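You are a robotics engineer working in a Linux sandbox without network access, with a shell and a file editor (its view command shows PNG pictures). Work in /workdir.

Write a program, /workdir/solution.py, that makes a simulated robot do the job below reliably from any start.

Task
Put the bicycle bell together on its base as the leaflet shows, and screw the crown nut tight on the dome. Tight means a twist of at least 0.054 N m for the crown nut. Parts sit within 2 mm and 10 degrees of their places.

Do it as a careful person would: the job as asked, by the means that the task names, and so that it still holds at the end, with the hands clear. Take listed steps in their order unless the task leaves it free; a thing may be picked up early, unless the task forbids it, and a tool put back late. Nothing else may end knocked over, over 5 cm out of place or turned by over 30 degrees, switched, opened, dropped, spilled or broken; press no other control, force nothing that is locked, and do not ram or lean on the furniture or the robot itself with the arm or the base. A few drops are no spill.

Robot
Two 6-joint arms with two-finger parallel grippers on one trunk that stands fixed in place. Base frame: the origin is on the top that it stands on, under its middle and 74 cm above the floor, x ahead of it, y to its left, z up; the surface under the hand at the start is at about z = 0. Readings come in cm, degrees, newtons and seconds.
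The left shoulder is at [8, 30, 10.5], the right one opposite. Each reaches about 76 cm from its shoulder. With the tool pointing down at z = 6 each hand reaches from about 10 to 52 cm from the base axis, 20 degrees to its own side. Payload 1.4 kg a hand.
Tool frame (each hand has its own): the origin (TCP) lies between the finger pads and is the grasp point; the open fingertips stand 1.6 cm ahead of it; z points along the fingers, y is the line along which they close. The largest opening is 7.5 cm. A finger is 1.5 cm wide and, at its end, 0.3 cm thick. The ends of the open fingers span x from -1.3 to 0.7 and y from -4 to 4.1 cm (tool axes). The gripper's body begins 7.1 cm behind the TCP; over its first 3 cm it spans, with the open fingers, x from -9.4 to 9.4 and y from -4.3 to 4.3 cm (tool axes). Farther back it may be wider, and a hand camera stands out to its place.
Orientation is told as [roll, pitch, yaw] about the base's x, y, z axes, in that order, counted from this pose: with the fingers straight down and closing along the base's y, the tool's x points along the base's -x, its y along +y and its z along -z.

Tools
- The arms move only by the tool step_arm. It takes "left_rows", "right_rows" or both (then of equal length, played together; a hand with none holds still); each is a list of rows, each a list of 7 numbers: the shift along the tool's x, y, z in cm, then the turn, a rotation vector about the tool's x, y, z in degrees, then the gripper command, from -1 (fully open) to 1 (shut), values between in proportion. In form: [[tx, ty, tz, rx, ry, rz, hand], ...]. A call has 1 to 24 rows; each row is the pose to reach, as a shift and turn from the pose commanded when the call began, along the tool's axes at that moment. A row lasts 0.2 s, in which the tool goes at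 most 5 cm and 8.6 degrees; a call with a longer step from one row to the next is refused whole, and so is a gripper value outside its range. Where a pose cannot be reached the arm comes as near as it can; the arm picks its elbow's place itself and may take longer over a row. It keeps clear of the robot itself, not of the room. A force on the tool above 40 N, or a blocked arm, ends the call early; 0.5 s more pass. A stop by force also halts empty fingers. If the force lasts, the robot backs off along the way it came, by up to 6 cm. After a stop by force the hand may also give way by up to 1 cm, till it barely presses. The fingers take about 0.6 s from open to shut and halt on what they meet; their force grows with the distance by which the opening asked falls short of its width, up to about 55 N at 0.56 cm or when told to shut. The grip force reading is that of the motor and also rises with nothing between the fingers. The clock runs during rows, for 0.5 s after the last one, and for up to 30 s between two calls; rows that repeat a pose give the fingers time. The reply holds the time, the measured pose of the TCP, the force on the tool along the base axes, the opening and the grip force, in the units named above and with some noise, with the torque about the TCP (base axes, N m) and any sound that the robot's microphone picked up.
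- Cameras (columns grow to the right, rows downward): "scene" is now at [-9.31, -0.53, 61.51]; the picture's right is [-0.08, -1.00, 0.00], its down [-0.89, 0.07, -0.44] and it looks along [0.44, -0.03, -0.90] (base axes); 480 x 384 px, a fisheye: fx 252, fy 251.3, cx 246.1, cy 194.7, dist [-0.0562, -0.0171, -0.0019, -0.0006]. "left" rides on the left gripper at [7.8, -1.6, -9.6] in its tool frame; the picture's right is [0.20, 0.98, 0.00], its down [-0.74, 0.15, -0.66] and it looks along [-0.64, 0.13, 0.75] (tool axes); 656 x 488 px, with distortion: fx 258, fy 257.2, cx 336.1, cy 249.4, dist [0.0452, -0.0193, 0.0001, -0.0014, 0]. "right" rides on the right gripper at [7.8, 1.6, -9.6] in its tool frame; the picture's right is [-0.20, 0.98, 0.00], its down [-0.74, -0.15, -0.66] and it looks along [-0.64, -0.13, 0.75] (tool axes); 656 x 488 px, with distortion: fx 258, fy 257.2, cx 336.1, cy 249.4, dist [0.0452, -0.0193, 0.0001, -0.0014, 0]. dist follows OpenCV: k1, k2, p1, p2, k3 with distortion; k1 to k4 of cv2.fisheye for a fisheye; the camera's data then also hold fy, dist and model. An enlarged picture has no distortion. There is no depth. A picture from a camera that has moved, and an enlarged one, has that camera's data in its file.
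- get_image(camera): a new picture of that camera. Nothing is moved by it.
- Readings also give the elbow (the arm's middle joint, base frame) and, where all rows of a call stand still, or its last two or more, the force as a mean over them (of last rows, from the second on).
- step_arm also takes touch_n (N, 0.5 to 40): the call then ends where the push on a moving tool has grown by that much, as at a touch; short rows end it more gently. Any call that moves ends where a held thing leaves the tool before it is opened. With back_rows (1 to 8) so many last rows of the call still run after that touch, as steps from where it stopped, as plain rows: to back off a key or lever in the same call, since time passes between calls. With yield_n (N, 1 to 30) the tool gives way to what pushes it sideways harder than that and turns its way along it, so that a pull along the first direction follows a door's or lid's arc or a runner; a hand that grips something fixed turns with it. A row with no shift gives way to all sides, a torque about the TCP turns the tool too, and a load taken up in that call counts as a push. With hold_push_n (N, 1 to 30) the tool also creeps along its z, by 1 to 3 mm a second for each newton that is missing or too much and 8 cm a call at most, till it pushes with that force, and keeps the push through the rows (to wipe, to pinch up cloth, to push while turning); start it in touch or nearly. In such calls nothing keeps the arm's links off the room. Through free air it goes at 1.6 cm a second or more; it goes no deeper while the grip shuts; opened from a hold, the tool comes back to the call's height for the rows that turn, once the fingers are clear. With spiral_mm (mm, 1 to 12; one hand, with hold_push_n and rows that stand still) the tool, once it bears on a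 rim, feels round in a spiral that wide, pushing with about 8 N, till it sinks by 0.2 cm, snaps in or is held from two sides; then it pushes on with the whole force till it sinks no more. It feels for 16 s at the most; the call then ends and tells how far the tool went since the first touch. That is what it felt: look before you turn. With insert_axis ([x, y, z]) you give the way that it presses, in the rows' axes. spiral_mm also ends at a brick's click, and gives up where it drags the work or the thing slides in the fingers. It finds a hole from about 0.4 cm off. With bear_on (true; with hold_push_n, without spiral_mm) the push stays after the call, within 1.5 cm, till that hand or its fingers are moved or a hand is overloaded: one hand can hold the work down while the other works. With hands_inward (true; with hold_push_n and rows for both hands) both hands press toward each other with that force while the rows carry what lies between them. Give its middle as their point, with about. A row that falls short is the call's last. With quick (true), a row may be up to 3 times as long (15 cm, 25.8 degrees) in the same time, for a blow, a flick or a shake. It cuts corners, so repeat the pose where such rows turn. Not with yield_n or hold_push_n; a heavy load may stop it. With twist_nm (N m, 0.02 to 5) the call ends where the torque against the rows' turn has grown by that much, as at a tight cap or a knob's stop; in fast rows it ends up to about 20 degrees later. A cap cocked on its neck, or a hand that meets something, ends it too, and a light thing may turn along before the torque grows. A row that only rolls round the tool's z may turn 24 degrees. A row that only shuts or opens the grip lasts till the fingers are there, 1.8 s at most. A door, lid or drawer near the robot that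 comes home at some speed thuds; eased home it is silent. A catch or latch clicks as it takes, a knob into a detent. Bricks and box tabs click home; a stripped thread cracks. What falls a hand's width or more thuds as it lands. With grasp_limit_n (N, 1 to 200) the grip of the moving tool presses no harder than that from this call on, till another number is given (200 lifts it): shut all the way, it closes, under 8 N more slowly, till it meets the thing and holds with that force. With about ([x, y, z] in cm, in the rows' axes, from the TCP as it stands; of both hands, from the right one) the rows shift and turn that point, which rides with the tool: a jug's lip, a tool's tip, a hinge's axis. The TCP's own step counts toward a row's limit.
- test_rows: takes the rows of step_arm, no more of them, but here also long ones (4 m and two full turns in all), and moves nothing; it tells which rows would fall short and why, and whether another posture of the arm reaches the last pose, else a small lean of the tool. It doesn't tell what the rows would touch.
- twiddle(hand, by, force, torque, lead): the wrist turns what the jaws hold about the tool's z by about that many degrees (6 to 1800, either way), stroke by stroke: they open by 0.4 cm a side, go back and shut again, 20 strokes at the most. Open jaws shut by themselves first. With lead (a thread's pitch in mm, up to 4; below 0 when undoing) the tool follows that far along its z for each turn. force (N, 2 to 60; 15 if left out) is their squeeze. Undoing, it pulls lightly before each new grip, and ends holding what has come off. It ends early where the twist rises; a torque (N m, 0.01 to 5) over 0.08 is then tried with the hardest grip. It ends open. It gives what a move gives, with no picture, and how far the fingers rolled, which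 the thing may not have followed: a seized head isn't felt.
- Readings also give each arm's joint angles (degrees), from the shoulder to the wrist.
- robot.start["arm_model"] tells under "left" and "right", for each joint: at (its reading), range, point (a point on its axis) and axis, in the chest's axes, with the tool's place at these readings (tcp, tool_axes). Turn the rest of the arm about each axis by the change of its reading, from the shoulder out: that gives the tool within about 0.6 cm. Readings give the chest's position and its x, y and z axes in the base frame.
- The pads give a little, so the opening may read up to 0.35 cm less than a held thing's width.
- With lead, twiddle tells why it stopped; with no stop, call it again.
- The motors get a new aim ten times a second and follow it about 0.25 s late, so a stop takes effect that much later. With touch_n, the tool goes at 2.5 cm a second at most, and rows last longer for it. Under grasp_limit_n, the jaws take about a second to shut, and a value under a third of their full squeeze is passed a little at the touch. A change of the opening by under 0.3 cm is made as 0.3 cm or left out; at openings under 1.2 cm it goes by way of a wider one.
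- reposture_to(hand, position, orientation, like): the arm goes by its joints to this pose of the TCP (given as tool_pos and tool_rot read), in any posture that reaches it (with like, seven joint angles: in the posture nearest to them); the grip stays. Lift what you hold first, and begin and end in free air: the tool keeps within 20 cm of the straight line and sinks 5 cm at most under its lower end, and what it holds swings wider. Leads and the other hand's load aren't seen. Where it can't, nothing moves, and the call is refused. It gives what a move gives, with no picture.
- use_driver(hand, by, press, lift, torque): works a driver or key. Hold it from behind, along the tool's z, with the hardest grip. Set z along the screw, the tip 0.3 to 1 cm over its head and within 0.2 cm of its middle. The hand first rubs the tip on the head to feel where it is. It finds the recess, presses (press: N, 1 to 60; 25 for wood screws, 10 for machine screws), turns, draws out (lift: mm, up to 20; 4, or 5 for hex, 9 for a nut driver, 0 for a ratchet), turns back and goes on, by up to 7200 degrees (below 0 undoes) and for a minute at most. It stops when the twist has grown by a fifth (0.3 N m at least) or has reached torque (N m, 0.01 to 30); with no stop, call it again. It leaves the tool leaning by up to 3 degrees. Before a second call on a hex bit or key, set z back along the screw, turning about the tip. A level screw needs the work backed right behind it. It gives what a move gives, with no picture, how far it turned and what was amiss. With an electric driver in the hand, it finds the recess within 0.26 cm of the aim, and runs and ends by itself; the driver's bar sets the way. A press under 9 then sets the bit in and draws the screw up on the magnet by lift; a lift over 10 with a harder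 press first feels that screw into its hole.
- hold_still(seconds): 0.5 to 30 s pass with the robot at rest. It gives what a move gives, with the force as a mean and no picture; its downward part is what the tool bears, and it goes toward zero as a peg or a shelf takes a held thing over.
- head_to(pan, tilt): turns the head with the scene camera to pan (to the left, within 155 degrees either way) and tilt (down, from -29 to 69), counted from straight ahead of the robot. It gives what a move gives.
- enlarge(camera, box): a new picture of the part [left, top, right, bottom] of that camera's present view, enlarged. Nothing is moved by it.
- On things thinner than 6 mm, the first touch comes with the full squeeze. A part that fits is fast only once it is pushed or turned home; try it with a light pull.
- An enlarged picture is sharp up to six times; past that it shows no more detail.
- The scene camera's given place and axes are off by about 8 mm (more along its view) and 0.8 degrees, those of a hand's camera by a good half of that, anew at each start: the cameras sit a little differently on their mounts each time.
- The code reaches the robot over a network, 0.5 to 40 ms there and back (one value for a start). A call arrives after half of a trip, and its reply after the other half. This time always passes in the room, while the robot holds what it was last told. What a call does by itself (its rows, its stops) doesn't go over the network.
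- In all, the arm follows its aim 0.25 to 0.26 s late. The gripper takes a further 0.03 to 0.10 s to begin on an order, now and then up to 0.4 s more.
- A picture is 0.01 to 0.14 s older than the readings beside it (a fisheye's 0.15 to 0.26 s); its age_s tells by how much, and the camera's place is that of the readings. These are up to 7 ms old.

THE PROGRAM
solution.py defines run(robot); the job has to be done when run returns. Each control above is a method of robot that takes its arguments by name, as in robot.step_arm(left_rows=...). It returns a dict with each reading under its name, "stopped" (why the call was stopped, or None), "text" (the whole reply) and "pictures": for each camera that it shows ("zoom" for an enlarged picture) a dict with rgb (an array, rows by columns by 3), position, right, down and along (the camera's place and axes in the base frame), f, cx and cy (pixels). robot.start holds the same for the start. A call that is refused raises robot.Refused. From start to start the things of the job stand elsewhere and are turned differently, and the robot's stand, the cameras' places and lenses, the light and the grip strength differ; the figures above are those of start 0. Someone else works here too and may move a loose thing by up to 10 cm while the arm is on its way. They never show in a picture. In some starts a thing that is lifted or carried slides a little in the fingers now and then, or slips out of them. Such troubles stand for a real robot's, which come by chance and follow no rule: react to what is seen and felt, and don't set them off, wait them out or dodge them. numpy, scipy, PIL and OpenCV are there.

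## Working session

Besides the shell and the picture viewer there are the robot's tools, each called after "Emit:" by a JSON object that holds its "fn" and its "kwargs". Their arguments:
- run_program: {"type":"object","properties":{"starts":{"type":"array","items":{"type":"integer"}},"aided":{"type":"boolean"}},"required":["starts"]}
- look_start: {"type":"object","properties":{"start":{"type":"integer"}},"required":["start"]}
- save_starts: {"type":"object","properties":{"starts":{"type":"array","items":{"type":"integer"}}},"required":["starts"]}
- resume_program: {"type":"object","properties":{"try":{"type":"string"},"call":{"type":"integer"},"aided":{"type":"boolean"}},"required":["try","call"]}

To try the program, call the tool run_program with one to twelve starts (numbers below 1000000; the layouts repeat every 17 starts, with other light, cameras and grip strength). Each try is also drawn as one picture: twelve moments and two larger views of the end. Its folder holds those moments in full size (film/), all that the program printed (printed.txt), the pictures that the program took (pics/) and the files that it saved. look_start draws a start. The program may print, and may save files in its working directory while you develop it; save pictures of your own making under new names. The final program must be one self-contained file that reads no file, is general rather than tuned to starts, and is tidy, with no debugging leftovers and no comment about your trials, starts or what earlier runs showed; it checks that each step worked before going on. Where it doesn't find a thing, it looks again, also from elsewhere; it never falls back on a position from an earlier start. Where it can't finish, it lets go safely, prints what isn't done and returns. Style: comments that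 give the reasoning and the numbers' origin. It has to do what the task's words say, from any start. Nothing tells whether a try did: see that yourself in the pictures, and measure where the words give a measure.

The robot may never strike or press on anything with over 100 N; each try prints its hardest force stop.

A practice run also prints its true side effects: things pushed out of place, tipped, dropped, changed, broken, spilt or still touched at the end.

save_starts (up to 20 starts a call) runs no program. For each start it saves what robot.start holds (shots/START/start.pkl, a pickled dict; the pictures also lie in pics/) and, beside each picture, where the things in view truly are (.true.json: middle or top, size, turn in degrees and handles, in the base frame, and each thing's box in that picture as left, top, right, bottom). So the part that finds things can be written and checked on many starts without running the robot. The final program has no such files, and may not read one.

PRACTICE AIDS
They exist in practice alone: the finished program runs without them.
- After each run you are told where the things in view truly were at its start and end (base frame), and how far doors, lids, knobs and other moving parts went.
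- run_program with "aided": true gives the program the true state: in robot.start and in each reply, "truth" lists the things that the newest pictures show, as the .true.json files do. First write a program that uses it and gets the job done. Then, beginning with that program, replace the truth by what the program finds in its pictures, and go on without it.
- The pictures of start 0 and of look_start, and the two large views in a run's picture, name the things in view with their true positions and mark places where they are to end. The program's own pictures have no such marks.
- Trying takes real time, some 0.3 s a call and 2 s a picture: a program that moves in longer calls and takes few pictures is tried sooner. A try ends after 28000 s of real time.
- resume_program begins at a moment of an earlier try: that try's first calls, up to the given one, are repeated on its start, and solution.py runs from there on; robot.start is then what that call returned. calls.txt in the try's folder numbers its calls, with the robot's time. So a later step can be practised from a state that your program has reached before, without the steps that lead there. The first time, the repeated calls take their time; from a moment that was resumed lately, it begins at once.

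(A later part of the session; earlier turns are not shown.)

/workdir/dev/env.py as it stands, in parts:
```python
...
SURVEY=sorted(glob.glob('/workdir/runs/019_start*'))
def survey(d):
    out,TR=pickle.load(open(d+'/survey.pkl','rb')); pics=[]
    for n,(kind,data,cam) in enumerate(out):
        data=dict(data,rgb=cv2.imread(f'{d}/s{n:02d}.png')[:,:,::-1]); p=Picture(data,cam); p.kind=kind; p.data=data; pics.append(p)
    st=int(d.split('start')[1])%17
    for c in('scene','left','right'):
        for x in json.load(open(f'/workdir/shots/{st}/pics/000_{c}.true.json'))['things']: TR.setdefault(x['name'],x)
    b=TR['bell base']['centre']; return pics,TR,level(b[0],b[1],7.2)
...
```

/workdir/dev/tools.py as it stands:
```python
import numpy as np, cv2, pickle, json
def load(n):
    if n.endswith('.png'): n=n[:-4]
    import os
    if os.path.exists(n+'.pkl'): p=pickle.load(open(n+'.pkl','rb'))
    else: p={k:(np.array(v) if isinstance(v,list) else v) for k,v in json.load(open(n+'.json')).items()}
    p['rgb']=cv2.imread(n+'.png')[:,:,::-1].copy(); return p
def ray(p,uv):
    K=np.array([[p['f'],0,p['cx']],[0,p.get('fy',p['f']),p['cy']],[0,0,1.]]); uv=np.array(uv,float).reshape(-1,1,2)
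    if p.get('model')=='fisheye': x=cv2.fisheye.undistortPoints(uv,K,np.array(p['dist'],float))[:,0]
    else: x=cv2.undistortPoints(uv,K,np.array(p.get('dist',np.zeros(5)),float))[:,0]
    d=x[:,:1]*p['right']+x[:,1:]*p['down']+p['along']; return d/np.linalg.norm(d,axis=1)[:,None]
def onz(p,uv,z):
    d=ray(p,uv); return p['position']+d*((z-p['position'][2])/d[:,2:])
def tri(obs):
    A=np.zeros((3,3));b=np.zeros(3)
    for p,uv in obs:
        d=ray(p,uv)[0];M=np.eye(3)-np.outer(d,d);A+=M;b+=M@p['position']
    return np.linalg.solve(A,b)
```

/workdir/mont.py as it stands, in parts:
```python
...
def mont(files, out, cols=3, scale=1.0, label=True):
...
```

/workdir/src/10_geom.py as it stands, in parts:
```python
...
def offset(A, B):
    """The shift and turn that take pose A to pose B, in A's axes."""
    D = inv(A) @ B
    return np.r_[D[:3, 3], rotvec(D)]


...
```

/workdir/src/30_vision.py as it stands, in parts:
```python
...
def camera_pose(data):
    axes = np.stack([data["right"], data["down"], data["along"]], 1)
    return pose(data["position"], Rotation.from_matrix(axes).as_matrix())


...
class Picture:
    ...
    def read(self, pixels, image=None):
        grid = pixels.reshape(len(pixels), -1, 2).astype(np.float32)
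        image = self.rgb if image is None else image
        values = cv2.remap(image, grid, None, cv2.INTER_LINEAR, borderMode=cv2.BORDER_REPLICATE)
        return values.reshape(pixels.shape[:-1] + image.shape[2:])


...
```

```bash
cd /workdir; grep -v "base left\|base right" runs/013_start12/log.txt | cut -c1-220 | head -150; cat runs/013_start12/printed.txt | head -30
```

```text
#1 fingers left sup 0.89 n 298 [ 0.02 -0.23  0.21  0.21 -0.12  0.02]
#2 fingers right sup 0.80 n 290 [ 0.45  0.4  -0.72 -0.23 -0.14  0.54]
PLAN thumb lever left 2.8 [ 0. -5.  0.] [ 0. -5.  0.] [-2.61  0.    0.12]
#11 part thumb lever sup 0.80 n 247 [0.01 0.04 0.08 0.09 0.24 0.01]
#12 part thumb lever sup 0.76 n 237 [-0.09 -0.02  0.01 -0.07  0.14 -0.  ]
#13 part thumb lever sup 0.77 n 208 [ 0.04  0.02  0.05 -0.11 -0.01 -0.04]
grasped 1.35 1.4 [-0.01  0.03 -0.    0.06 -0.2  -0.19]
#16 watch thumb lever sup 0.76 n 341 [ 0.07 -0.05 -0.07  0.03 -0.21  1.14]
   at [ 0.07 -0.1   3.69  0.05 -0.31  1.2 ] in hand [ 0.02  0.    0.06 -0.17 -0.03  1.22] lag [-0.   -0.06  0.06] [ 0.8 -0.3  0.8] 1.35
#19 watch thumb lever sup 0.73 n 338 [-0.02 -0.06 -0.   -0.11 -0.15 -0.17]
   at [ 0.01 -0.01  1.08 -0.09 -0.11 -0.11] in hand [ 0.01 -0.   -0.01 -0.08 -0.05 -0.13] lag [-0.03  0.03  0.02] [-0.2 -0.5 -0.3] 1.35
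#22 watch thumb lever sup 0.68 n 335 [-0.01  0.04  0.02 -0.77 -0.14  0.22]
   at [-0.01 -0.    0.72 -0.76 -0.14 -0.07] in hand [-0.02 -0.01  0.03 -0.78 -0.09  0.17] lag [-0.04 -0.01  0.07] [-2.5  2.1 -1.2] 1.35
#25 watch thumb lever sup 0.76 n 315 [ 0.01 -0.01 -0.06  0.76  0.17 -0.26]
   at [ 0.03  0.   -0.    0.   -0.04 -0.23] in hand [ 0.03  0.01 -0.04  0.76  0.16 -0.19] lag [-0.04 -0.01  0.05] [ 2.1 -1.1  1. ] 1.35
#28 watch thumb lever sup 0.81 n 423 [ 0.02  0.   -0.01 -0.12  0.06 -0.2 ]
FINAL thumb lever [ 0.02  0.   -0.01 -0.12  0.06 -0.2 ]
PLAN lever spring right 1.11 [ 6.  5. 27.] [6. 5. 9.] [0.58 0.02 0.12]
#29 part lever spring sup 0.84 n 348 [-0.2   0.04  0.02 -0.6   0.89 -0.04]
#30 part lever spring sup 0.77 n 343 [-0.02 -0.09  0.07 -0.29  0.12 -0.14]
#31 part lever spring sup 0.76 n 338 [ 0.   -0.03 -0.01  0.17 -0.11 -0.04]
grasped 0.51 0.58 [-0.05  0.   -0.12 -0.1   0.24 -0.03]
#34 watch lever spring sup 0.77 n 491 [-0.17  0.13 -0.03  3.18  1.04 -0.04]
   at [-0.26  0.16  3.42  5.03 -1.4   0.09] in hand [-0.12  0.04  0.04  3.3   1.41 -0.14] lag [-0.1   0.    0.03] [-0.5  0.1 -0.4] 0.51
#37 watch lever spring sup 0.78 n 461 [ 0.23 -0.09 -0.01  1.73 -0.13 -0.5 ]
   at [ 0.26 -0.02  0.59  1.6   0.04 -0.67] in hand [ 0.   -0.    0.    1.65  0.16 -0.28] lag [ 0.03  0.05 -0.04] [-0.9 -0.7 -0.4] 0.51
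#40 watch lever spring sup 0.78 n 464 [-0.    0.04 -0.01  0.91 -0.24  0.07]
   at [-0.    0.08  0.61  0.8  -0.39  0.07] in hand [ 0.    0.   -0.    0.89 -0.17  0.03] lag [ 0.04  0.09 -0.03] [-0.8 -0.8 -0.2] 0.51
#43 watch lever spring sup 0.77 n 463 [ 0.08 -0.04 -0.02  0.03 -0.02 -0.27]
   at [ 0.04  0.01  0.64  0.22 -0.04 -0.15] in hand [ 0.   -0.   -0.    0.03  0.09 -0.17] lag [-0.08  0.01 -0.12] [ 0.  -0.5 -0.2] 0.51
#46 watch lever spring sup 0.77 n 459 [ 0.01  0.03  0.02  0.22 -0.14 -0.07]
   at [-0.07 -0.    0.64  0.33 -0.02 -0.19] in hand [-0.    0.    0.    0.19 -0.04 -0.03] lag [-0.17 -0.1  -0.06] [-1.6 -1.3  0. ] 0.51
#49 watch lever spring sup 0.78 n 459 [-0.05  0.02 -0.01 -0.06  0.1   0.13]
   at [-0.05  0.02  0.61  0.27  0.09 -0.15] in hand [-0.   -0.   -0.   -0.06  0.1   0.09] lag [-0.16 -0.11 -0.06] [-1.9 -1.2 -0.1] 0.51
#52 watch lever spring sup 0.78 n 457 [-0.04  0.05  0.03 -0.26 -0.05  0.16]
   at [0.05 0.08 0.46 0.01 0.05 0.01] in hand [-0.    0.01  0.01 -0.23 -0.07  0.15] lag [-0.07 -0.07  0.17] [-0.4 -0.1  0.5] 0.51
#55 watch lever spring sup 0.77 n 409 [ 0.07 -0.02 -0.04 -0.2   0.01 -0.33]
   at [ 0.02  0.05  0.01 -0.29  0.21 -0.3 ] in hand [ 0.01 -0.01 -0.02 -0.2   0.   -0.34] lag [-0.1   0.02  0.04] [2.  1.7 2.3] 0.51
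#58 watch lever spring sup 0.78 n 412 [-0.02  0.03 -0.    0.7  -0.07  0.08]
   at [ 0.01  0.05  0.01  0.41  0.14 -0.32] in hand [-0.01  0.    0.    0.7  -0.08  0.03] lag [-0.08  0.04 -0.03] [1.6 0.5 0.6] 0.51
#61 watch lever spring sup 0.81 n 569 [ 0.02  0.05  0.02 -0.04 -0.14  0.08]
FINAL lever spring [ 0.02  0.05  0.02 -0.04 -0.14  0.08]
PLAN double gear right 2.74 [  0.   5. -55.] [ -0.   5. -69.] [-0.02  0.    0.25]
#62 part double gear sup 0.91 n 301 [ 0.   -0.34 -0.05  0.15  0.52 -6.86]
#63 part double gear sup 0.91 n 295 [ 0.06 -0.15  0.02 -0.1  -0.06  0.04]
#64 part double gear sup 0.91 n 294 [ 0.13  0.03  0.05  0.1   0.21 -0.16]
grasped 1.69 1.8 [ 0.01 -0.1  -0.11 -0.27  0.1  -0.02]
#67 watch double gear sup 0.81 n 418 [-0.33  0.35  0.22 -0.6   0.24 -0.21]
   at [-0.34  0.32  3.96 -0.51  0.18 -0.25] in hand [-0.06  0.09  0.23 -0.84  0.62 -0.31] lag [-0.04  0.    0.04] [-0.5 -0.4  0.1] 1.69
#70 watch double gear sup 0.74 n 323 [-0.16  0.17  0.05  0.06 -0.1   0.09]
   at [-0.14  0.16  1.15  0.31  0.1   0.27] in hand [-0.04  0.01  0.06  0.05  0.13  0.03] lag [-0.02 -0.04 -0.02] [ 0.6  0.9 -0.7] 1.69
#73 watch double gear sup 0.74 n 321 [ 0.07  0.1  -0.    0.37 -0.01 -0.04]
   at [0.02 0.11 1.   0.57 0.03 0.13] in hand [ 0.01  0.   -0.01  0.43  0.06  0.03] lag [-0.05 -0.02 -0.05] [1.  0.3 0.1] 1.69
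#76 watch double gear sup 0.70 n 338 [-0.03 -0.    0.05 -0.43  0.51 -0.3 ]
   at [-0.02 -0.    1.09 -0.46  0.38 -0.52] in hand [-0.04  0.    0.06 -0.45  0.52 -0.3 ] lag [ 0.01 -0.01 -0.11] [-0.4 -0.2 -1.4] 1.69
#79 watch double gear sup 0.75 n 307 [ 0.02  0.08 -0.03  0.15 -0.5   0.11]
   at [ 0.01 -0.01  0.64 -0.21  0.01 -0.41] in hand [ 0.04 -0.   -0.05  0.15 -0.42  0.14] lag [-0.04 -0.02 -0.08] [0.  0.3 0. ] 1.69
#82 watch double gear sup 0.74 n 301 [ 0.03  0.04 -0.   -0.3  -0.1  -0.13]
   at [-0.01 -0.01  0.38 -0.31  0.04 -0.56] in hand [ 0.   -0.   -0.01 -0.26 -0.02 -0.1 ] lag [-0.06  0.01  0.18] [1.7 0.6 5.9] 1.69
#85 watch double gear sup 0.73 n 304 [ 0.02  0.02  0.05  0.29  0.26 -0.1 ]
   at [-0.01 -0.01  0.38 -0.12  0.3  -0.65] in hand [-0.    0.    0.02  0.22  0.21 -0.05] lag [-0.09  0.02  0.39] [-0.2 -2.2  7.6] 1.69
#88 watch double gear sup 0.72 n 306 [-0.01  0.03  0.06 -0.1  -0.2   0.04]
   at [-0.01 -0.01  0.39 -0.42  0.73 -0.67] in hand [-0.   -0.   -0.   -0.17 -0.27  0.09] lag [-0.09 -0.01  0.47] [ 2.2 -2.  12.1] 1.69
#91 watch double gear sup 0.74 n 303 [ 0.02  0.01 -0.02  0.03  0.05 -0.03]
   at [-0.01 -0.01  0.39 -0.48  0.99 -0.69] in hand [ 0.    0.   -0.01  0.05  0.02 -0.03] lag [-0.1   0.01  0.54] [ 1.6 -2.6 10.4] 1.69
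#94 watch double gear sup 0.74 n 439 [-0.01 -0.02  0.01 -0.22  0.53 -0.67]
FINAL double gear [-0.01 -0.02  0.01 -0.22  0.53 -0.67]
PLAN keeper link right 1.97 [0. 0. 0.] [  0.   0. -41.] [ 0.9   0.   -0.04]
#95 part keeper link sup 0.96 n 375 [-0.14  0.13  0.13 -1.98  0.03  0.01]
#96 part keeper link sup 0.80 n 375 [ 0.01 -0.1  -0.11 -2.39 -0.84  0.22]
#97 part keeper link sup 0.95 n 375 [ 0.01 -0.07  0.12  3.55  0.8  -0.18]
grasped 0.66 0.77 [ 0.02 -0.02 -0.09 -0.12  0.06 -0.  ]
#100 watch keeper link sup 0.93 n 445 [-0.04 -0.    0.06 -2.13 -0.14 -0.25]
   at [ 0.   -0.    3.12 -2.2  -0.2  -0.02] in hand [-0.03  0.02  0.05 -2.09 -0.05 -0.27] lag [ 0.04 -0.02 -0.04] [-0.5 -1.2 -0.6] 0.66
#103 watch keeper link sup 0.92 n 426 [ 0.05  0.09 -0.04 -0.05  0.12  0.01]
   at [-0.01  0.08  0.38  0.16  0.07  0.33] in hand [-0.   -0.   -0.    0.03  0.27 -0.03] lag [-0.04 -0.02 -0.11] [ 0.2 -0.4 -0.3] 0.66
#106 watch keeper link sup 0.91 n 424 [ 0.02  0.01  0.04  0.35 -0.3   0.12]
   at [-0.01  0.05  0.52  0.62 -0.21  0.44] in hand [ 0.    0.    0.01  0.34 -0.24  0.1 ] lag [-0.01 -0.03 -0.05] [-1.3  0.1 -0.1] 0.66
#109 watch keeper link sup 0.92 n 430 [ 0.    0.   -0.03 -0.04  0.19 -0.05]
   at [-0.05 -0.    0.43  0.11  0.22  0.09] in hand [-0.   -0.   -0.   -0.    0.21 -0.05] lag [-0.05 -0.02 -0.07] [0.3 0.5 0.4] 0.66
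#112 watch keeper link sup 0.93 n 432 [-0.04  0.01  0.02  0.23 -0.    0.11]
   at [-0.04 -0.02  0.46  0.24  0.23  0.1 ] in hand [-0.    0.    0.    0.19  0.    0.06] lag [-0.05 -0.1  -0.13] [-0.3  0.3  1. ] 0.66
#115 watch keeper link sup 0.92 n 419 [ 0.1   0.01 -0.    0.15 -0.08 -0.  ]
   at [ 0.1   0.1   0.55  0.2  -0.21  0.08] in hand [ 0.    0.   -0.    0.13 -0.13  0.13] lag [-0.06  0.03 -0.07] [-1.  -0.2  0.1] 0.65
#118 watch keeper link sup 0.89 n 425 [ 0.02  0.04 -0.02  0.    0.03 -0.14]
   at [ 0.02 -0.    0.12  0.   -0.07 -0.04] in hand [ 0.   -0.   -0.   -0.    0.03 -0.13] lag [-0.04 -0.01 -0.06] [1.5 0.5 0.5] 0.65
#121 watch keeper link sup 0.95 n 514 [ 0.01 -0.01  0.01 -0.37  0.13 -0.18]
FINAL keeper link [ 0.01 -0.01  0.01 -0.37  0.13 -0.18]
PLAN rotor arm right 2.55 [ 0. -5. 22.] [ 0. -5. 90.] [0.03 0.   0.85]
#122 part rotor arm sup 0.94 n 371 [-0.1  -0.07  0.06 -0.7  -0.4  -0.56]
#123 part rotor arm sup 0.88 n 369 [-0.11  0.05  0.02  0.09  0.01  0.15]
#124 part rotor arm sup 0.89 n 368 [-0.08  0.03  0.05  0.38  0.11  0.02]
grasped 1.06 1.11 [ 0.02  0.01 -0.03  0.32  0.07 -0.06]
#127 watch rotor arm sup 0.85 n 509 [-0.06 -0.05  0.02  0.52  0.19  0.17]
   at [-0.18  0.18  3.6   0.47  0.34  0.27] in hand [-0.02  0.01  0.05  0.33  0.25  0.02] lag [-0.23 -0.1  -0.12] [ 0.6 -0.1  0.8] 1.06
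#130 watch rotor arm sup 0.84 n 520 [-0.   -0.05 -0.03  0.13  0.03  0.04]
   at [ 0.03 -0.01  3.21  0.25  0.08  0.22] in hand [-0.    0.    0.01  0.03  0.04  0.01] lag [-0.08 -0.02 -0.19] [1.8 1.4 0.9] 1.06
#133 watch rotor arm sup 0.83 n 535 [ 0.01  0.02 -0.    0.09 -0.05  0.01]
   at [0.01 0.01 2.92 0.43 0.13 0.23] in hand [ 0.    0.01  0.    0.13 -0.03  0.  ] lag [-0.06 -0.01 -0.17] [1.1 1.8 0.6] 1.06
#136 watch rotor arm sup 0.84 n 524 [-0.01 -0.01  0.01  0.17 -0.   -0.03]
   at [-0.04  0.06  2.6   0.58  0.14  0.19] in hand [ 0.    0.   -0.    0.17  0.01 -0.04] lag [-0.11 -0.03 -0.18] [ 2.1  0.5 -0.4] 1.06
#139 watch rotor arm sup 0.84 n 533 [ 0.03  0.02  0.04  0.06 -0.05  0.15]
   at [ 0.02  0.    2.26  0.53 -0.    0.21] in hand [-0.    0.    0.    0.05 -0.01  0.07] lag [-0.08 -0.04  0.04] [ 0.3  1.6 -0.3] 1.06
#142 watch rotor arm sup 0.85 n 505 [ 0.05 -0.   -0.03 -0.15  0.05  0.02]
   at [ 0.02 -0.    1.81  0.36  0.06  0.2 ] in hand [ 0.   -0.01 -0.01 -0.2   0.02 -0.02] lag [-0.06 -0.05 -0.12] [-0.8 -1.   0.2] 1.06
#145 watch rotor arm sup 0.84 n 505 [-0.03 -0.04 -0.    0.11 -0.04  0.01]
   at [0.01 0.   1.42 0.55 0.12 0.2 ] in hand [-0.    0.01  0.    0.14 -0.02 -0.  ] lag [-0.08  0.   -0.1 ] [-0.7 -1.4  0.6] 1.06
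#148 watch rotor arm sup 0.84 n 466 [ 0.04 -0.05 -0.03 -0.02 -0.03  0.1 ]
   at [-0.03  0.02  0.71  0.52  0.1   0.25] in hand [-0.   -0.    0.   -0.02 -0.    0.04] lag [-0.11 -0.05 -0.16] [ 0.9  1.2 -0.2] 1.06
#151 watch rotor arm sup 0.83 n 437 [ 0.04 -0.03  0.01 -0.08  0.06 -0.04]
   at [-0.   -0.    0.24  0.33  0.07  0.17] in hand [ 0.   -0.01 -0.   -0.16  0.02 -0.05] lag [-0.11 -0.07 -0.14] [0.8 1.1 0.1] 1.06
#154 watch rotor arm sup 0.83 n 611 [ 0.01 -0.03  0.04 -0.42  0.02  0.16]
FINAL rotor arm [ 0.01 -0.03  0.04 -0.42  0.02  0.16]
PLAN first striker ring left 2.8 [ 0.  0. 45.] [ 0.  0. 60.] [ 0.    0.   -0.04]
#155 part first striker ring sup 0.75 n 365 [-0.35  1.12  0.19 -0.25  0.11  2.09]
#156 part first striker ring sup 0.81 n 365 [-0.08  0.15  0.11 -0.01  0.4  -0.73]
#157 part first striker ring sup 0.84 n 363 [ 0.02  0.04 -0.02 -0.05  0.07 -0.71]
grasped 1.22 1.3 [-0.03 -0.03  0.01  0.25 -0.23  0.1 ]
#160 watch first striker ring sup 0.45 n 414 [-0.11 -0.35  0.07 10.09  4.83  0.69]
#163 watch first striker ring sup 0.85 n 488 [ 0.13  0.02 -0.07 -0.18 -0.36  6.36]
   at [-0.14 -0.91  2.62 -0.24 -0.51  6.85] in hand [ 0.13  0.02 -0.07 -0.19 -0.33  6.34] lag [ 0.09 -0.02  0.11] [ 1.  -0.3 -0.2] 1.22
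#166 watch first striker ring sup 0.42 n 327 [-0.15 -0.04  0.12  4.23  2.16  0.16]
#169 watch first striker ring sup 0.86 n 363 [ 0.   -0.   -0.   -0.09  0.16 -0.47]
   at [-0.24 -0.43  0.79  0.08  0.1  -0.24] in hand [ 0.   -0.   -0.01 -0.09  0.18 -0.48] lag [0.   0.03 0.02] [ 1.4 -0.8 -0.1] 1.22
#172 watch first striker ring sup 0.84 n 391 [-0.01 -0.19  0.04  0.48  0.04 -0.31]
   at [-0.03 -0.15  0.73  0.48  0.18 -0.64] in hand [ 0.    0.   -0.    0.47  0.06 -0.51] lag [0.05 0.03 0.02] [-0.5  1.  -0.5] 1.22
#175 watch first striker ring sup 0.83 n 375 [-0.13 -0.25  0.05 -0.43  0.12 -0.12]
   at [-0.12 -0.29  0.7  -0.25  0.08 -0.05] in hand [ 0.   -0.   -0.01 -0.42  0.1  -0.29] lag [-0.02 -0.02 -0.02] [-0.5  0.9  0.1] 1.22
#178 watch first striker ring sup 0.87 n 405 [-0.11 -0.12  0.04 -0.15 -0.34 -0.15]
   at [-0.07 -0.07  0.68 -0.29 -0.27 -0.2 ] in hand [-0.    0.    0.01 -0.16 -0.32 -0.16] lag [-0.02 -0.    0.09] [0.2 0.1 1. ] 1.22
#181 watch first striker ring sup 0.88 n 405 [-0.08 -0.1  -0.02  0.29  0.09 -0.77]
   at [ 0.01 -0.01  0.63  0.2  -0.21 -0.82] in hand [-0.   -0.   -0.    0.24  0.13 -0.81] lag [0.06 0.07 0.01] [-0.1 -0.2  1. ] 1.22
#184 watch first striker ring sup 0.87 n 397 [ 0.03 -0.06  0.01 -0.32  0.22  0.06]
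   at [ 0.01  0.02  0.29 -0.02  0.   -0.79] in hand [-0.01 -0.    0.01 -0.27  0.25  0.02] lag [ 0.02  0.04 -0.  ] [-0.8 -0.1  0.2] 1.22
#187 watch first striker ring sup 0.87 n 383 [-0.   -0.04  0.05  0.3  -0.03 -0.44]
   at [ 0.   -0.05  0.25  0.18 -0.02 -1.24] in hand [-0.    0.    0.01  0.35 -0.04 -0.46] lag [0.04 0.02 0.05] [0.  0.2 0.3] 1.22
#190 watch first striker ring sup 0.82 n 455 [ 0.04 -0.01 -0.01 -1.24  1.76 -0.3 ]
FINAL first striker ring [ 0.04 -0.01 -0.01 -1.24  1.76 -0.3 ]
PLAN second striker ring right 2.96 [0. 0. 0.] [  0.   0. -60.] [ 0.    0.   -0.04]
#191 part second striker ring sup 0.83 n 366 [-0.16 -0.25  0.14 -0.61 -0.37 -9.64]
#192 part second striker ring sup 0.81 n 364 [-0.04 -0.09  0.01  0.1   0.11 -0.25]
#193 part second striker ring sup 0.82 n 363 [-0.01 -0.03  0.03  0.02  0.07 -0.41]
grasped 1.2 1.3 [ 0.02  0.01  0.02 -0.07 -0.09 -0.14]
#196 watch second striker ring sup 0.86 n 475 [ 0.02  0.06  0.01  0.25 -0.19 -2.41]
   at [ 0.09  0.05  2.23  0.4  -0.2  -2.38] in hand [-0.01 -0.01 -0.03  0.14 -0.1  -2.32] lag [ 0.04 -0.06 -0.18] [-1.2 -0.5 -1.3] 1.2
#199 watch second striker ring sup 0.86 n 404 [ 0.    0.08  0.   -0.01 -0.24  0.8 ]
   at [-0.02  0.07  0.74  0.09 -0.11  0.87] in hand [ 0.    0.   -0.   -0.06 -0.19  0.87] lag [ 0.06 -0.03 -0.1 ] [0.3 0.5 0.4] 1.2
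#202 watch second striker ring sup 0.87 n 408 [-0.01  0.01 -0.   -0.08  0.11  0.54]
   at [-0.01 -0.01  0.65 -0.1   0.02  0.53] in hand [ 0.    0.   -0.   -0.12  0.12  0.49] lag [-0.01 -0.07 -0.1 ] [0.5 0.9 0.3] 1.2
#205 watch second striker ring sup 0.84 n 399 [ 0.04  0.05  0.    0.63 -0.06  0.04]
thumb lever [ 0.02  0.   -0.01 -0.12  0.06 -0.2 ]
lever spring [ 0.02  0.05  0.02 -0.04 -0.14  0.08]
double gear [-0.01 -0.02  0.01 -0.22  0.53 -0.67]
keeper link [ 0.01 -0.01  0.01 -0.37  0.13 -0.18]
rotor arm [ 0.01 -0.03  0.04 -0.42  0.02  0.16]
first striker ring [ 0.04 -0.01 -0.01 -1.24  1.76 -0.3 ]
second striker ring [-0.   -0.02  0.04 -0.1  -0.26  0.04]
bell dome [ 0.03 -0.03  0.21 -0.45 -0.64 -0.1 ]
crown nut [-0.01 -0.01  0.19  0.13  0.01  6.2 ]
```

View /workdir/runs/013_start12/film.png

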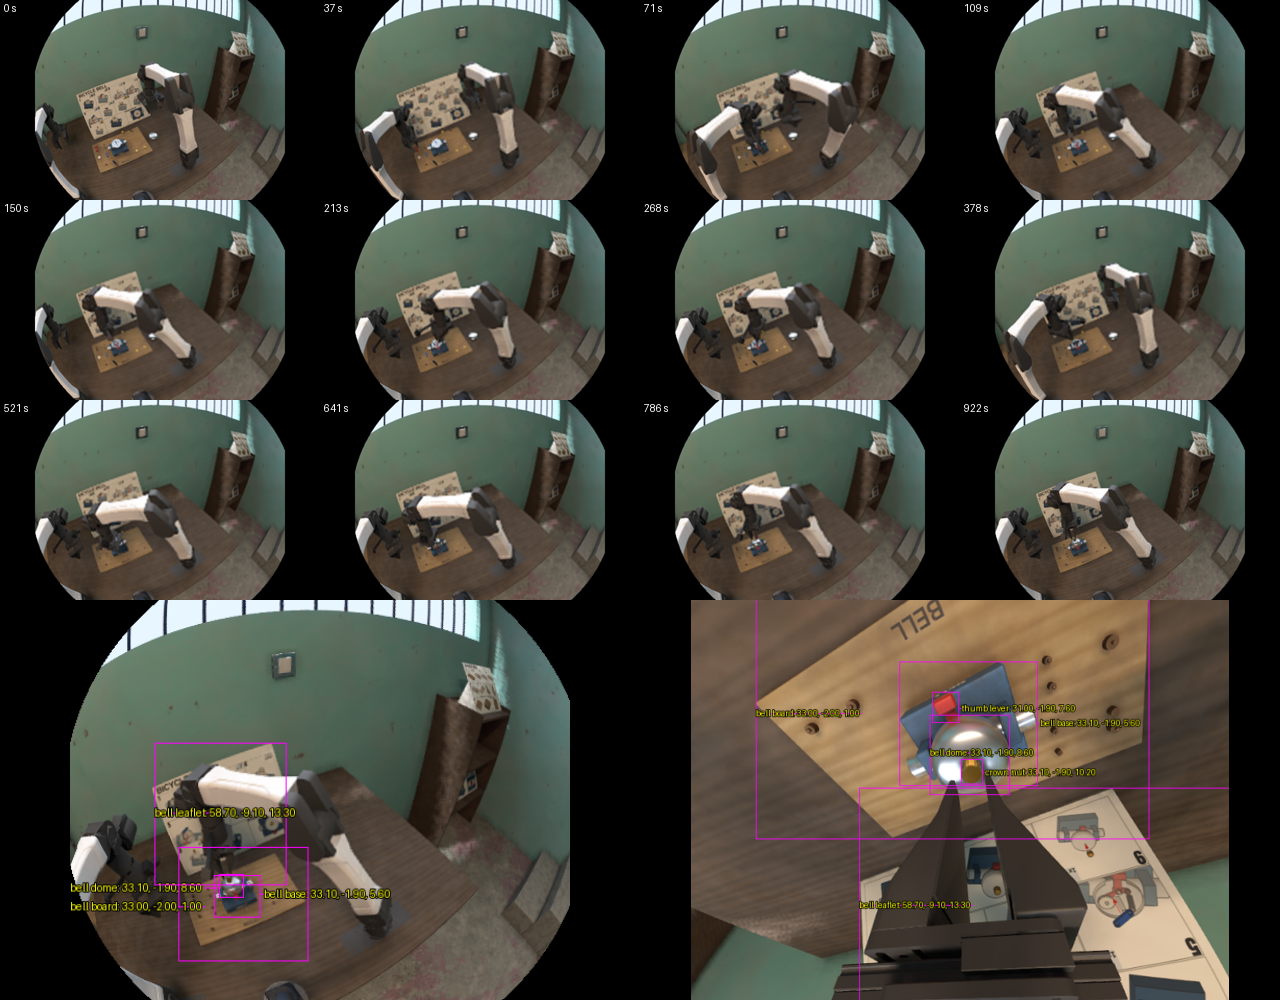

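```bash
cd /workdir; for r in 014 015 016 017 018; do echo "#### $r"; sed -n '/^def run/,$p' runs/${r}_start12/solution.py | cut -c1-260; grep -v "^#" runs/${r}_start12/log.txt | cut -c1-200 | head -40; done 2>/dev/null | head -230
```

```text
#### 014
def run(robot):
    def nut():
        r=robot.get_image(camera='right'); t=[x for x in r['truth'] if x['name'] in('crown nut','bell base','bell dome')]
        return [(x['name'][-4:],x['yaw']) for x in t]
    print(nut())
    r=robot.step_arm(right_rows=[[0,0,0,0,0,0,1]]*3,grasp_limit_n=50)
    print(r['right_gripper_width'],r['right_ft_torque'],nut())
    for k in range(26):
        r=robot.step_arm(right_rows=[[0,0,0,0,0,a,1] for a in (1,2,3,4,4,4,4)])
        print(k,r['right_tool_rot'][2],r['right_ft_torque'][2],[l for l in r['text'].split('\n') if 'sound' in l or 'stop' in l or 'crack' in l],nut())
#### 015
def run(robot):
    def nut():
        r=robot.get_image(camera='right'); t=[x for x in r['truth'] if x['name'] in('crown nut',)]
        return [(x['yaw']) for x in t]
    r=robot.step_arm(right_rows=[[0,0,0,0,0,0,1]]*3,grasp_limit_n=45)
    print(r['right_gripper_width'],r['right_ft_torque'],nut())
    for k in range(26):
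        r=robot.step_arm(right_rows=[[0,0,0,0,0,-a,1] for a in (.5,1,1,1,1,1)])
        print(r['right_tool_rot'][2],r['right_ft_torque'][2],nut(),end=' | ')
#### 016
def run(robot):
    def nut():
        r=robot.get_image(camera='right'); t=[x for x in r['truth'] if x['name'] in('crown nut','bell base','bell dome')]
        return [(x['name'][-4:],x['yaw']) for x in t]
    def tw(**k):
        r=robot.twiddle(hand='right',lead=.7 if k['by']>0 else -.7,**k); t=r['text']; print(k,t[t.index('fingers rolled'):].replace('\n','; '),nut(),r['right_tool_pos'])
    tw(by=-120,force=30)
    for f,t in ((15,.02),(15,.04),(15,.055),(15,.07),(15,.07),(25,.08),(25,.08),(25,.1),(25,.13),(25,.18)):
        tw(by=180,force=f,torque=t)
#### 017
def run(robot):
    def nut():
        r=robot.get_image(camera='right'); t=[x for x in r['truth'] if x['name'] in('crown nut','bell base','bell dome')]
        return [x['yaw'] for x in t]
    last=[robot.start]
    def tw(**k):
        dz=last[0]['right_tool_pos'][2]-11.55
        r=robot.step_arm(right_rows=[[0,0,dz,0,0,0,.35]]*3); a=r['right_tool_pos']
        r=robot.twiddle(hand='right',lead=.7 if k['by']>0 else -.7,**k); t=r['text']; last[0]=r
        print(list(k.values()),t[t.index('fingers rolled')+15:].replace('\n','; ').replace('the twist at the wrist rose to the ',''),nut(),a,r['right_tool_pos'],r['right_gripper_width'])
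    tw(by=-60,force=30)
    for f,t in ((15,.02),(15,.04),(15,.055),(15,.07),(15,.07),(25,.08),(25,.08),(25,.1),(25,.13),(25,.18)):
        tw(by=180,force=f,torque=t)
#### 018
def run(robot):
    def nut():
        r=robot.get_image(camera='right'); t=[x for x in r['truth'] if x['name'] in('crown nut','bell base','bell dome')]
        return [int(x['yaw']) for x in t]
    def turn(a,g=1):
        n=int(abs(a)/5)+1; return robot.step_arm(right_rows=[[0,0,0,0,0,a*k/n,g] for k in range(1,n+1)])
    robot.step_arm(right_rows=[[0,0,.72,0,0,0,.35]]*3)
    r=robot.step_arm(right_rows=[[0,0,0,0,0,0,1]]*3,grasp_limit_n=50); print(r['right_gripper_width'],r['right_grasp_force'])
    def probe(a):
        r=turn(a); rs=[r]+[robot.step_arm(right_rows=[[0,0,0,0,0,0,1]]) for _ in range(4)]
        print(r['right_tool_rot'][2],round(np.mean([x['right_ft_torque'][2] for x in rs]),3),nut(),[l for l in r['text'].split('\n') if 'sound' in l or 'crack' in l] or '',end=' | ')
    for k in range(8): probe(-12)
    print()
    for k in range(17): probe(8)
```

```bash
cd /workdir; grep -v "base left\|base right" runs/013_start12/log.txt | cut -c1-200 | sed -n '158,240p' | grep -v "^left_\|^right_\|^chest\|^head"
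```

```text
PLAN bell dome right 2.96 [  0.   0. 118.] [  0.   0. 150.] [0.   0.   0.17]
#215 part bell dome sup 0.97 n 375 [-0.19  0.35  0.22 -0.01  0.45  7.66]
#216 part bell dome sup 0.95 n 375 [ 0.07  0.1   0.03  0.08 -0.19  0.86]
#217 part bell dome sup 0.95 n 375 [ 0.03  0.03  0.04 -0.07 -0.04  0.58]
grasped 5.69 5.8 [ 0.03  0.    0.01 -0.11 -0.09  0.55]
#220 watch bell dome sup 0.80 n 615 [-0.15  0.02 -0.12  1.4   1.34  0.71]
   at [-0.06  0.03  3.27  1.46  1.07  0.7 ] in hand [ 0.    0.01 -0.04  0.98  0.89  0.63] lag [-0.08  0.04 -0.02] [ 0.1 -0.3 -0.2] 5.69
#223 watch bell dome sup 0.79 n 610 [-0.13 -0.07 -0.07  0.46  0.4   0.52]
   at [-0.04 -0.02  0.84  0.23  0.11  0.41] in hand [-0.    0.   -0.    0.12  0.11  0.43] lag [-0.54 -0.21 -0.17] [0.5 0.9 0. ] 5.69
#226 watch bell dome sup 0.79 n 612 [-0.02  0.   -0.02 -0.01  0.05  0.22]
   at [-0.05 -0.03  0.99 -0.02  0.23  0.2 ] in hand [-0.    0.    0.   -0.05  0.03  0.23] lag [-0.41 -0.1  -0.23] [-0.5  0.1 -0.1] 5.69
#229 watch bell dome sup 0.81 n 615 [-0.06 -0.02 -0.01  0.17  0.11  0.53]
   at [-0.05 -0.03  0.95 -0.19  0.32  0.71] in hand [-0.   -0.    0.01  0.1   0.03  0.53] lag [-0.36 -0.07 -0.24] [0.6 0.8 0.4] 5.69
#232 watch bell dome sup 0.80 n 613 [-0.15 -0.08  0.08 -0.27  0.41  0.25]
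   at [-0.15 -0.13  1.13 -0.4   0.62  0.24] in hand [-0.01  0.    0.01 -0.18  0.07  0.26] lag [0.09 0.05 0.25] [0.3 1.2 8. ] 5.69
#235 watch bell dome sup 0.77 n 611 [-0.09 -0.03 -0.08  0.22 -0.02  0.52]
   at [ 0.04  0.02  0.7   0.43 -0.34  0.38] in hand [ 0.01 -0.   -0.02  0.12 -0.13  0.6 ] lag [ 0.17  0.06 -0.13] [1.7 1.8 0. ] 5.69
#238 watch bell dome sup 0.79 n 602 [-0.04 -0.    0.01  0.06 -0.01 -0.04]
   at [ 0.04  0.02  0.58  0.38 -0.38  0.34] in hand [-0.    0.    0.01 -0.01 -0.05 -0.02] lag [ 0.1   0.09 -0.12] [1.2 1.1 0.2] 5.69
#241 watch bell dome sup 0.75 n 606 [-0.02 -0.04 -0.   -0.18 -0.1  -0.06]
   at [ 0.05  0.    0.25  0.17 -0.53  0.19] in hand [ 0.02 -0.02  0.01 -0.14 -0.16 -0.13] lag [0.06 0.08 0.02] [1.9 1.2 2.8] 5.69
#244 watch bell dome sup 0.74 n 603 [ 0.04  0.    0.03  0.05  0.13 -0.15]
   at [ 0.04  0.01  0.24  0.22 -0.4   0.04] in hand [-0.01  0.01  0.    0.04  0.13 -0.15] lag [0.07 0.07 0.14] [0.4 0.3 1.5] 5.69
#247 watch bell dome sup 0.74 n 603 [ 0.07 -0.06  0.04 -0.13 -0.24 -0.18]
   at [ 0.02 -0.02  0.22 -0.03 -0.58 -0.15] in hand [ 0.02 -0.01  0.   -0.13 -0.31 -0.25] lag [0.12 0.01 0.22] [-0.5 -0.9  2.8] 5.69
#250 watch bell dome sup 0.74 n 601 [-0.04 -0.02  0.04  0.01  0.19 -0.19]
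   at [ 0.02 -0.03  0.22 -0.33 -0.41 -0.27] in hand [-0.01  0.01  0.01  0.    0.17 -0.18] lag [0.1  0.05 0.31] [-0.6  1.1  6.5] 5.69
#253 watch bell dome sup 0.78 n 709 [ 0.03 -0.03  0.21 -0.45 -0.64 -0.1 ]
FINAL bell dome [ 0.03 -0.03  0.21 -0.45 -0.64 -0.1 ]
PLAN crown nut right 2.79 [ 0.  0. 53.] [  0.   0. 150.] [0.   0.   0.17]
#254 part crown nut sup 0.76 n 375 [ 0.13  0.03 -0.15 -0.02  1.45  7.33]
#255 part crown nut sup 0.76 n 375 [ 0.12  0.2  -0.01 -0.38 -1.43 -0.73]
#256 part crown nut sup 0.78 n 375 [ 0.06  0.1  -0.06 -0.16 -0.28 -0.42]
grasped 1.3 1.42 [ 0.13  0.09 -0.08 -0.08 -0.1  -0.25]
#259 watch crown nut sup 0.76 n 268 [-0.41  0.04  0.22  2.84  1.3   3.12]
   at [-0.38  0.16  1.47  2.97  1.17  2.8 ] in hand [-0.24 -0.03  0.27  2.65  1.04  3.28] lag [-0.09 -0.08 -0.01] [0.6 1.  0.8] 1.3
#262 watch crown nut sup 0.73 n 267 [-0.05 -0.03 -0.1   1.3   2.21 -0.16]
   at [-0.04  0.05  0.68  1.57  2.11 -0.02] in hand [-0.02 -0.   -0.05  1.08  1.95 -0.29] lag [-0.23 -0.25 -0.24] [ 0.8  2.  -1. ] 1.32
#265 watch crown nut sup 0.76 n 272 [-0.01 -0.   -0.03 -0.04  1.87 -0.19]
   at [-0.03  0.02  0.84  0.13  2.   -0.21] in hand [ 0.04 -0.   -0.   -0.08  1.77 -0.04] lag [-0.1  -0.08 -0.09] [1.2 0.3 0.7] 1.32
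#268 watch crown nut sup 0.74 n 271 [ 0.02  0.   -0.01  0.5   0.41 -0.4 ]
   at [-0.03  0.02  0.9   0.6   0.24 -0.26] in hand [-0.02  0.01  0.01  0.48  0.25 -0.38] lag [-0.03 -0.14 -0.08] [0.5 1.  0.6] 1.32
#271 watch crown nut sup 0.73 n 267 [-0.08  0.    0.04 -0.33  0.13 -0.13]
   at [-0.01  0.06  0.69  0.25  0.34 -0.38] in hand [ 0.   -0.02 -0.   -0.36  0.05 -0.1 ] lag [-0.1  -0.15  0.06] [1.4 1.4 4.9] 1.32
#274 watch crown nut sup 0.76 n 266 [-0.02 -0.    0.05 -0.5   0.36  0.63]
   at [-0.02  0.05  0.69 -0.35  0.78  0.25] in hand [-0.    0.    0.01 -0.45  0.38  0.66] lag [-0.12 -0.2   0.2 ] [0.4 0.4 6.1] 1.32
#277 watch crown nut sup 0.77 n 254 [ 0.01 -0.03  0.11 -0.85  1.44 -0.09]
   at [-0.02  0.03  0.69 -1.2   2.3   0.07] in hand [-0.   -0.01  0.07 -0.81  1.35 -0.1 ] lag [-0.11 -0.27  0.28] [-1.4 -1.6  6.4] 1.32
#280 watch crown nut sup 0.76 n 250 [-0.   -0.    0.09  0.08 -0.38 -0.46]
   at [-0.03  0.03  0.69 -1.02  2.18 -0.46] in hand [ 0.01  0.01  0.1   0.09 -0.44 -0.51] lag [-0.1  -0.31  0.35] [ 1.1 -1.3  8.4] 1.32
#283 watch crown nut sup 0.78 n 246 [-0.07  0.05 -0.04  0.33  0.63 -0.84]
   at [-0.05  0.01  0.82  0.52  0.48 -0.92] in hand [-0.11  0.01 -0.    0.22  0.54 -0.78] lag [ 0.   -0.09 -0.15] [-1.7 -1.3 -0.4] 1.32
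#286 watch crown nut sup 0.77 n 268 [ 0.19 -0.09 -0.22 -1.5  -0.75  0.18]
   at [ 0.21 -0.1   0.71 -1.3  -0.91  0.13] in hand [ 0.19 -0.09 -0.21 -1.53 -0.88  0.15] lag [-0.02 -0.19 -0.05] [ 0.3 -0.9 -0.3] 1.32
#289 watch crown nut sup 0.80 n 261 [-0.07  0.05 -0.02 -0.32 -0.04  0.05]
   at [-0.07  0.01  0.87 -0.28 -0.09 -0.11] in hand [ 0.   -0.   -0.01 -0.31 -0.07  0.25] lag [-0.07 -0.06 -0.05] [-0.5 -1.8 -1.3] 1.32
#292 watch crown nut sup 0.83 n 281 [ 0.06  0.01 -0.04  0.3  -0.1  -0.02]
   at [ 0.01 -0.07  0.85  0.02 -0.22 -0.1 ] in hand [ 0.03 -0.   -0.02  0.23 -0.11 -0.04] lag [-0.05 -0.04 -0.12] [ 0.5 -0.6  0.4] 1.3
#295 watch crown nut sup 0.81 n 272 [ 0.05  0.   -0.   -0.36  0.11  0.14]
   at [ 0.02  0.03  0.83 -0.16 -0.14 -0.  ] in hand [-0.01  0.    0.01 -0.35  0.13  0.09] lag [-0.07 -0.05 -0.16] [-0.6 -1.1 -1. ] 1.3
#298 watch crown nut sup 0.79 n 261 [-0.08  0.    0.02  0.13  0.06 -0.09]
   at [ 0.01  0.05  0.67 -0.14 -0.09 -0.09] in hand [-0.02 -0.    0.02  0.09  0.02 -0.1 ] lag [-0.17 -0.06 -0.02] [0.9 0.8 2.2] 1.3
#301 watch crown nut sup 0.80 n 232 [-0.1   0.03  0.14  0.26 -0.04  1.39]
   at [-0.08  0.09  0.77  0.21 -0.14  1.31] in hand [-0.1   0.04  0.12  0.3  -0.05  1.39] lag [-0.21 -0.1   0.1 ] [0.  1.5 6.3] 1.3
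#304 watch crown nut sup 0.79 n 244 [ 0.05  0.05  0.16  0.94  1.34 -0.57]
   at [-0.04  0.04  0.68  1.23  1.28  0.87] in hand [ 0.    0.04  0.11  0.94  1.29 -0.59] lag [-0.12 -0.15  0.12] [-1.3 -1.8  3.4] 1.32
#307 watch crown nut sup 0.78 n 263 [ 0.26 -0.08 -0.19 -1.19 -1.62 -0.13]
   at [ 0.2  -0.04  0.45 -0.05 -0.25  0.83] in hand [ 0.25 -0.09 -0.2  -1.19 -1.63 -0.09] lag [-0.1  -0.2   0.27] [-1.2  0.1  5.7] 1.32
time_s: 724.5
```

```bash
cd /workdir; for r in 016 017 018; do echo "#### $r"; cut -c1-1500 runs/${r}_start12/printed.txt | head -14; done; grep -n "fingers rolled" -A3 runs/013_start12/log.txt | cut -c1-250; grep "^NUT" runs/013_start12/log.txt; grep "^left_tool_pos\|^right_tool_pos" runs/013_start12/log.txt
```

```text
#### 016
{'by': -120, 'force': 30} fingers rolled: -79.0; strokes: 2; stopped: the grip shut on nothing [('dome', 136.0), (' nut', -176.0), ('base', -90.0)] [33.26, -2.7, 12.37]
{'by': 180, 'force': 15, 'torque': 0.02} fingers rolled: 0.0; strokes: 0; stopped: the jaws are shut, and hold nothing [('dome', 136.0), (' nut', -176.0), ('base', -90.0)] [33.26, -2.7, 12.37]
{'by': 180, 'force': 15, 'torque': 0.04} fingers rolled: 0.0; strokes: 0; stopped: the jaws are shut, and hold nothing [('dome', 136.0), (' nut', -176.0), ('base', -90.0)] [33.26, -2.7, 12.37]
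{'by': 180, 'force': 15, 'torque': 0.055} fingers rolled: 0.0; strokes: 0; stopped: the jaws are shut, and hold nothing [('dome', 136.0), (' nut', -176.0), ('base', -90.0)] [33.26, -2.7, 12.37]
{'by': 180, 'force': 15, 'torque': 0.07} fingers rolled: 0.0; strokes: 0; stopped: the jaws are shut, and hold nothing [('dome', 136.0), (' nut', -176.0), ('base', -90.0)] [33.26, -2.7, 12.37]
{'by': 180, 'force': 15, 'torque': 0.07} fingers rolled: 0.0; strokes: 0; stopped: the jaws are shut, and hold nothing [('dome', 136.0), (' nut', -176.0), ('base', -90.0)] [33.26, -2.7, 12.37]
{'by': 180, 'force': 25, 'torque': 0.08} fingers rolled: 0.0; strokes: 0; stopped: the jaws are shut, and hold nothing [('dome', 136.0), (' nut', -176.0), ('base', -90.0)] [33.26, -2.7, 12.37]
{'by': 180, 'force': 25, 'torque': 0.08} fingers rolled: 0.0; strokes: 0; stopped: the jaws are shut, and hold nothing [('dome', 136.0), (' nut', -176.0), ('base', -90.0)] [33.26, -2.7, 12.37]
{'by': 180, 'force': 25, 'torque': 0.1} fingers rolled: 0.0; strokes: 0; stopped: the jaws are shut, and hold nothing [('dome', 136.0), (' nut', -176.0), ('base', -90.0)] [33.26, -2.7, 12.37]
{'by': 180, 'force': 25, 'torque': 0.13} fingers rolled: 0.0; strokes: 0; stopped: the jaws are shut, and hold nothing [('dome', 136.0), (' nut', -176.0), ('base', -90.0)] [33.26, -2.7, 12.37]
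{'by': 180, 'force': 25, 'torque': 0.18} fingers rolled: 0.0; strokes: 0; stopped: the jaws are shut, and hold nothing [('dome', 136.0), (' nut', -176.0), ('base', -90.0)] [33.26, -2.7, 12.37]
#### 017
[-60, 30]  -60.0; strokes: 1 [139.0, -119.0, -90.0] [33.06, -2.11, 11.44] [33.07, -1.9, 11.48] 2.21
[180, 15, 0.02]  11.0; strokes: 2; stopped: torque asked for [139.0, -132.0, -90.0] [33.05, -1.88, 11.49] [33.1, -1.91, 11.61] 2.23
[180, 15, 0.04]  27.0; strokes: 2; stopped: torque asked for [138.0, -159.0, -90.0] [33.09, -1.9, 11.61] [33.2, -1.91, 11.5] 2.23
[180, 15, 0.055]  28.0; strokes: 2; stopped: torque asked for [137.0, -168.0, -90.0] [33.26, -1.92, 11.6] [33.26, -2.03, 11.58] 2.23
[180, 15, 0.07]  43.0; strokes: 3; stopped: torque asked for [138.0, -169.0, -90.0] [33.26, -2.03, 11.63] [33.04, -2.11, 11.62] 6.38
[180, 15, 0.07]  179.0; strokes: 5; stopped: torque asked for [137.0, -169.0, -90.0] [33.03, -2.06, 11.49] [33.0, -1.99, 11.57] 2.23
[180, 25, 0.08]  21.0; strokes: 2; stopped: torque asked for [137.0, -169.0, -90.0] [33.05, -2.03, 11.58] [33.06, -1.91, 11.63] 2.21
[180, 25, 0.08]  1.0; strokes: 2; stopped: torque asked for [137.0, -169.0, -90.0] [33.01, -1.97, 11.51] [32.99, -1.95, 11.53] 2.21
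[180, 25, 0.1]  16.0; strokes: 2; stopped: torque asked for [137.0, -169.0, -90.0] [33.05, -1.98, 11.52] [32.99, -1.97, 11.51] 2.22
[180, 25, 0.13]  180.0; strokes: 3 [137.0, -169.0, -90.0] [33.05, -2.0, 11.53] [33.07, -1.88, 11.61] 2.22
[180, 25, 0.18]  180.0; strokes: 3 [137.0, -169.0, -91.0] [33.0, -1.91, 11.48] [33.05, -1.77, 11.46] 2.22
#### 018
1.29 54.2
-3.8 -0.09 [146, -165, -90]  | 8.4 -0.03 [151, -154, -90]  | 20.4 -0.024 [151, -142, -90]  | 32.6 -0.022 [151, -130, -90]  | 44.4 -0.008 [151, -118, -90]  | 56.7 -0.02 [151, -106, -90]  | 68.4 -0.012 [151, -94, -90]  | 80.4 -0.014 [151, -82, -90]  | 
73.2 0.026 [151, -89, -90]  | 65.5 0.032 [151, -97, -90]  | 57.3 0.028 [151, -106, -90]  | 49.4 0.028 [151, -114, -90]  | 41.4 0.024 [151, -122, -90]  | 33.4 0.018 [151, -130, -90]  | 25.5 0.008 [150, -138, -90]  | 17.4 0.02 [149, -147, -90]  | 9.5 0.022 [149, -155, -90]  | 1.1 0.022 [148, -163, -90]  | -5.6 0.146 [148, -164, -90]  | -13.7 0.108 [148, -164, -91]  | -21.0 0.19 [147, -164, -91]  | -29.3 0.17 [147, -164, -91]  | -37.8 0.088 [146, -164, -91]  | -45.5 0.146 [146, -164, -91]  | -53.6 0.156 [145, -164, -91]  | 
436:fingers rolled: 720.0
437-strokes: 5
438-#308 base right sup 0.85 n 72 [ 0.05  0.09 -0.03  0.01 -0.1   0.16]
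439-#309 base left sup 0.85 n 94 [ 0.04  0.02 -0.03 -0.01  0.08  0.03]
--
464:fingers rolled: 720.0
465-strokes: 6
466-#311 base right sup 0.90 n 74 [ 0.    0.02 -0.03 -0.06  0.02  0.02]
467-#312 base left sup 0.86 n 93 [ 0.03  0.04 -0.03 -0.01  0.11 -0.01]
--
492:fingers rolled: 617.0
493-strokes: 7
494-#314 base right sup 0.88 n 50 [ 0.11  0.15  0.03  0.07  0.05 -0.12]
495-#315 base left sup 0.87 n 93 [ 0.02  0.06 -0.02 -0.03  0.16 -0.05]
--
520:fingers rolled: 332.0
521-strokes: 6
522-stopped: the twist at the wrist rose to the torque asked for
523-#317 base right sup 0.82 n 79 [ 0.05  0.11 -0.06 -0.01 -0.09 -0.04]
NUT [-0.02 -0.    0.53  0.29  0.29  5.51]
NUT [-0.02  0.    0.39  0.27  0.37  5.01]
NUT [-0.01  0.01  0.26  0.3   0.06 -7.88]
NUT [-0.01  0.    0.18  0.5  -0.67 -4.85]
left_tool_pos: [32.17, 19.91, 15.03]
right_tool_pos: [33.1, -1.99, 11.81]
left_tool_pos: [32.17, 19.9, 15.03]
right_tool_pos: [33.08, -1.96, 12.22]
left_tool_pos: [32.17, 19.89, 15.03]
right_tool_pos: [32.97, -1.97, 12.1]
left_tool_pos: [32.18, 19.89, 15.03]
right_tool_pos: [33.1, -1.89, 12.27]
```

```bash
cd /workdir; cat > dev/g1.py <<'E'
exec(open('/workdir/dev/env.py').read())
pics,TR,W=survey(SURVEY[0])
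for p in pics[:5]+pics[12:14]: print(p.kind,p.rgb.shape,p.f,p.centre,offset(pics[0].camera if p.kind in('lens','wide','base','tile') else p.camera,camera_pose(p.data)))
mont([survey(d)[0][1].rgb.astype(np.uint8)[:,:,::-1] for d in SURVEY],'pics/m.png',4)
E
python3 dev/g1.py; cat mont.py
```

```text
lens (384, 480, 3) [252.  251.3] [246.1 194.7] [-0.  0.  0.  0.  0.  0.]
wide (480, 480, 3) [412.7 412.7] [241.3 256.1] [-0.  0.  0.  0.  0.  0.]
base (480, 480, 3) [881.4 881.4] [215.2 236.6] [-0.  0.  0.  0.  0.  0.]
tile (480, 480, 3) [864.4 864.4] [-118.2  -84.8] [-0.  0.  0.  0.  0.  0.]
tile (480, 480, 3) [1050.1 1050.1] [ 206.  -135.3] [-0.     0.     0.    -0.    -0.002 -0.002]
left (489, 656, 3) [547.9 547.9] [ 89.1 526.6] [ 0.306 -0.268  0.104 -0.837 -0.644  2.197]
left (489, 656, 3) [491.3 491.3] [575.3 474.1] [ 0.306 -0.268  0.104 -0.837 -0.644  2.197]
import sys, cv2, numpy as np
def mont(files, out, cols=3, scale=1.0, label=True):
    ims=[cv2.imread(f) if isinstance(f,str) else f for f in files]
    if scale!=1: ims=[cv2.resize(i,None,fx=scale,fy=scale,interpolation=cv2.INTER_AREA if scale<1 else cv2.INTER_CUBIC) for i in ims]
    h=max(i.shape[0] for i in ims); w=max(i.shape[1] for i in ims)
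    rows=(len(ims)+cols-1)//cols
    M=np.zeros((rows*h,cols*w,3),np.uint8)
    for k,i in enumerate(ims):
        r,c=divmod(k,cols); M[r*h:r*h+i.shape[0],c*w:c*w+i.shape[1]]=i
        if label and isinstance(files[k],str): cv2.putText(M,'/'.join(files[k].split('/')[-2:])[-40:],(c*w+3,r*h+12),0,0.4,(0,255,255),1)
    cv2.imwrite(out,M)
if __name__=='__main__':
    mont(sys.argv[4:],sys.argv[1],int(sys.argv[2]),float(sys.argv[3]))
```

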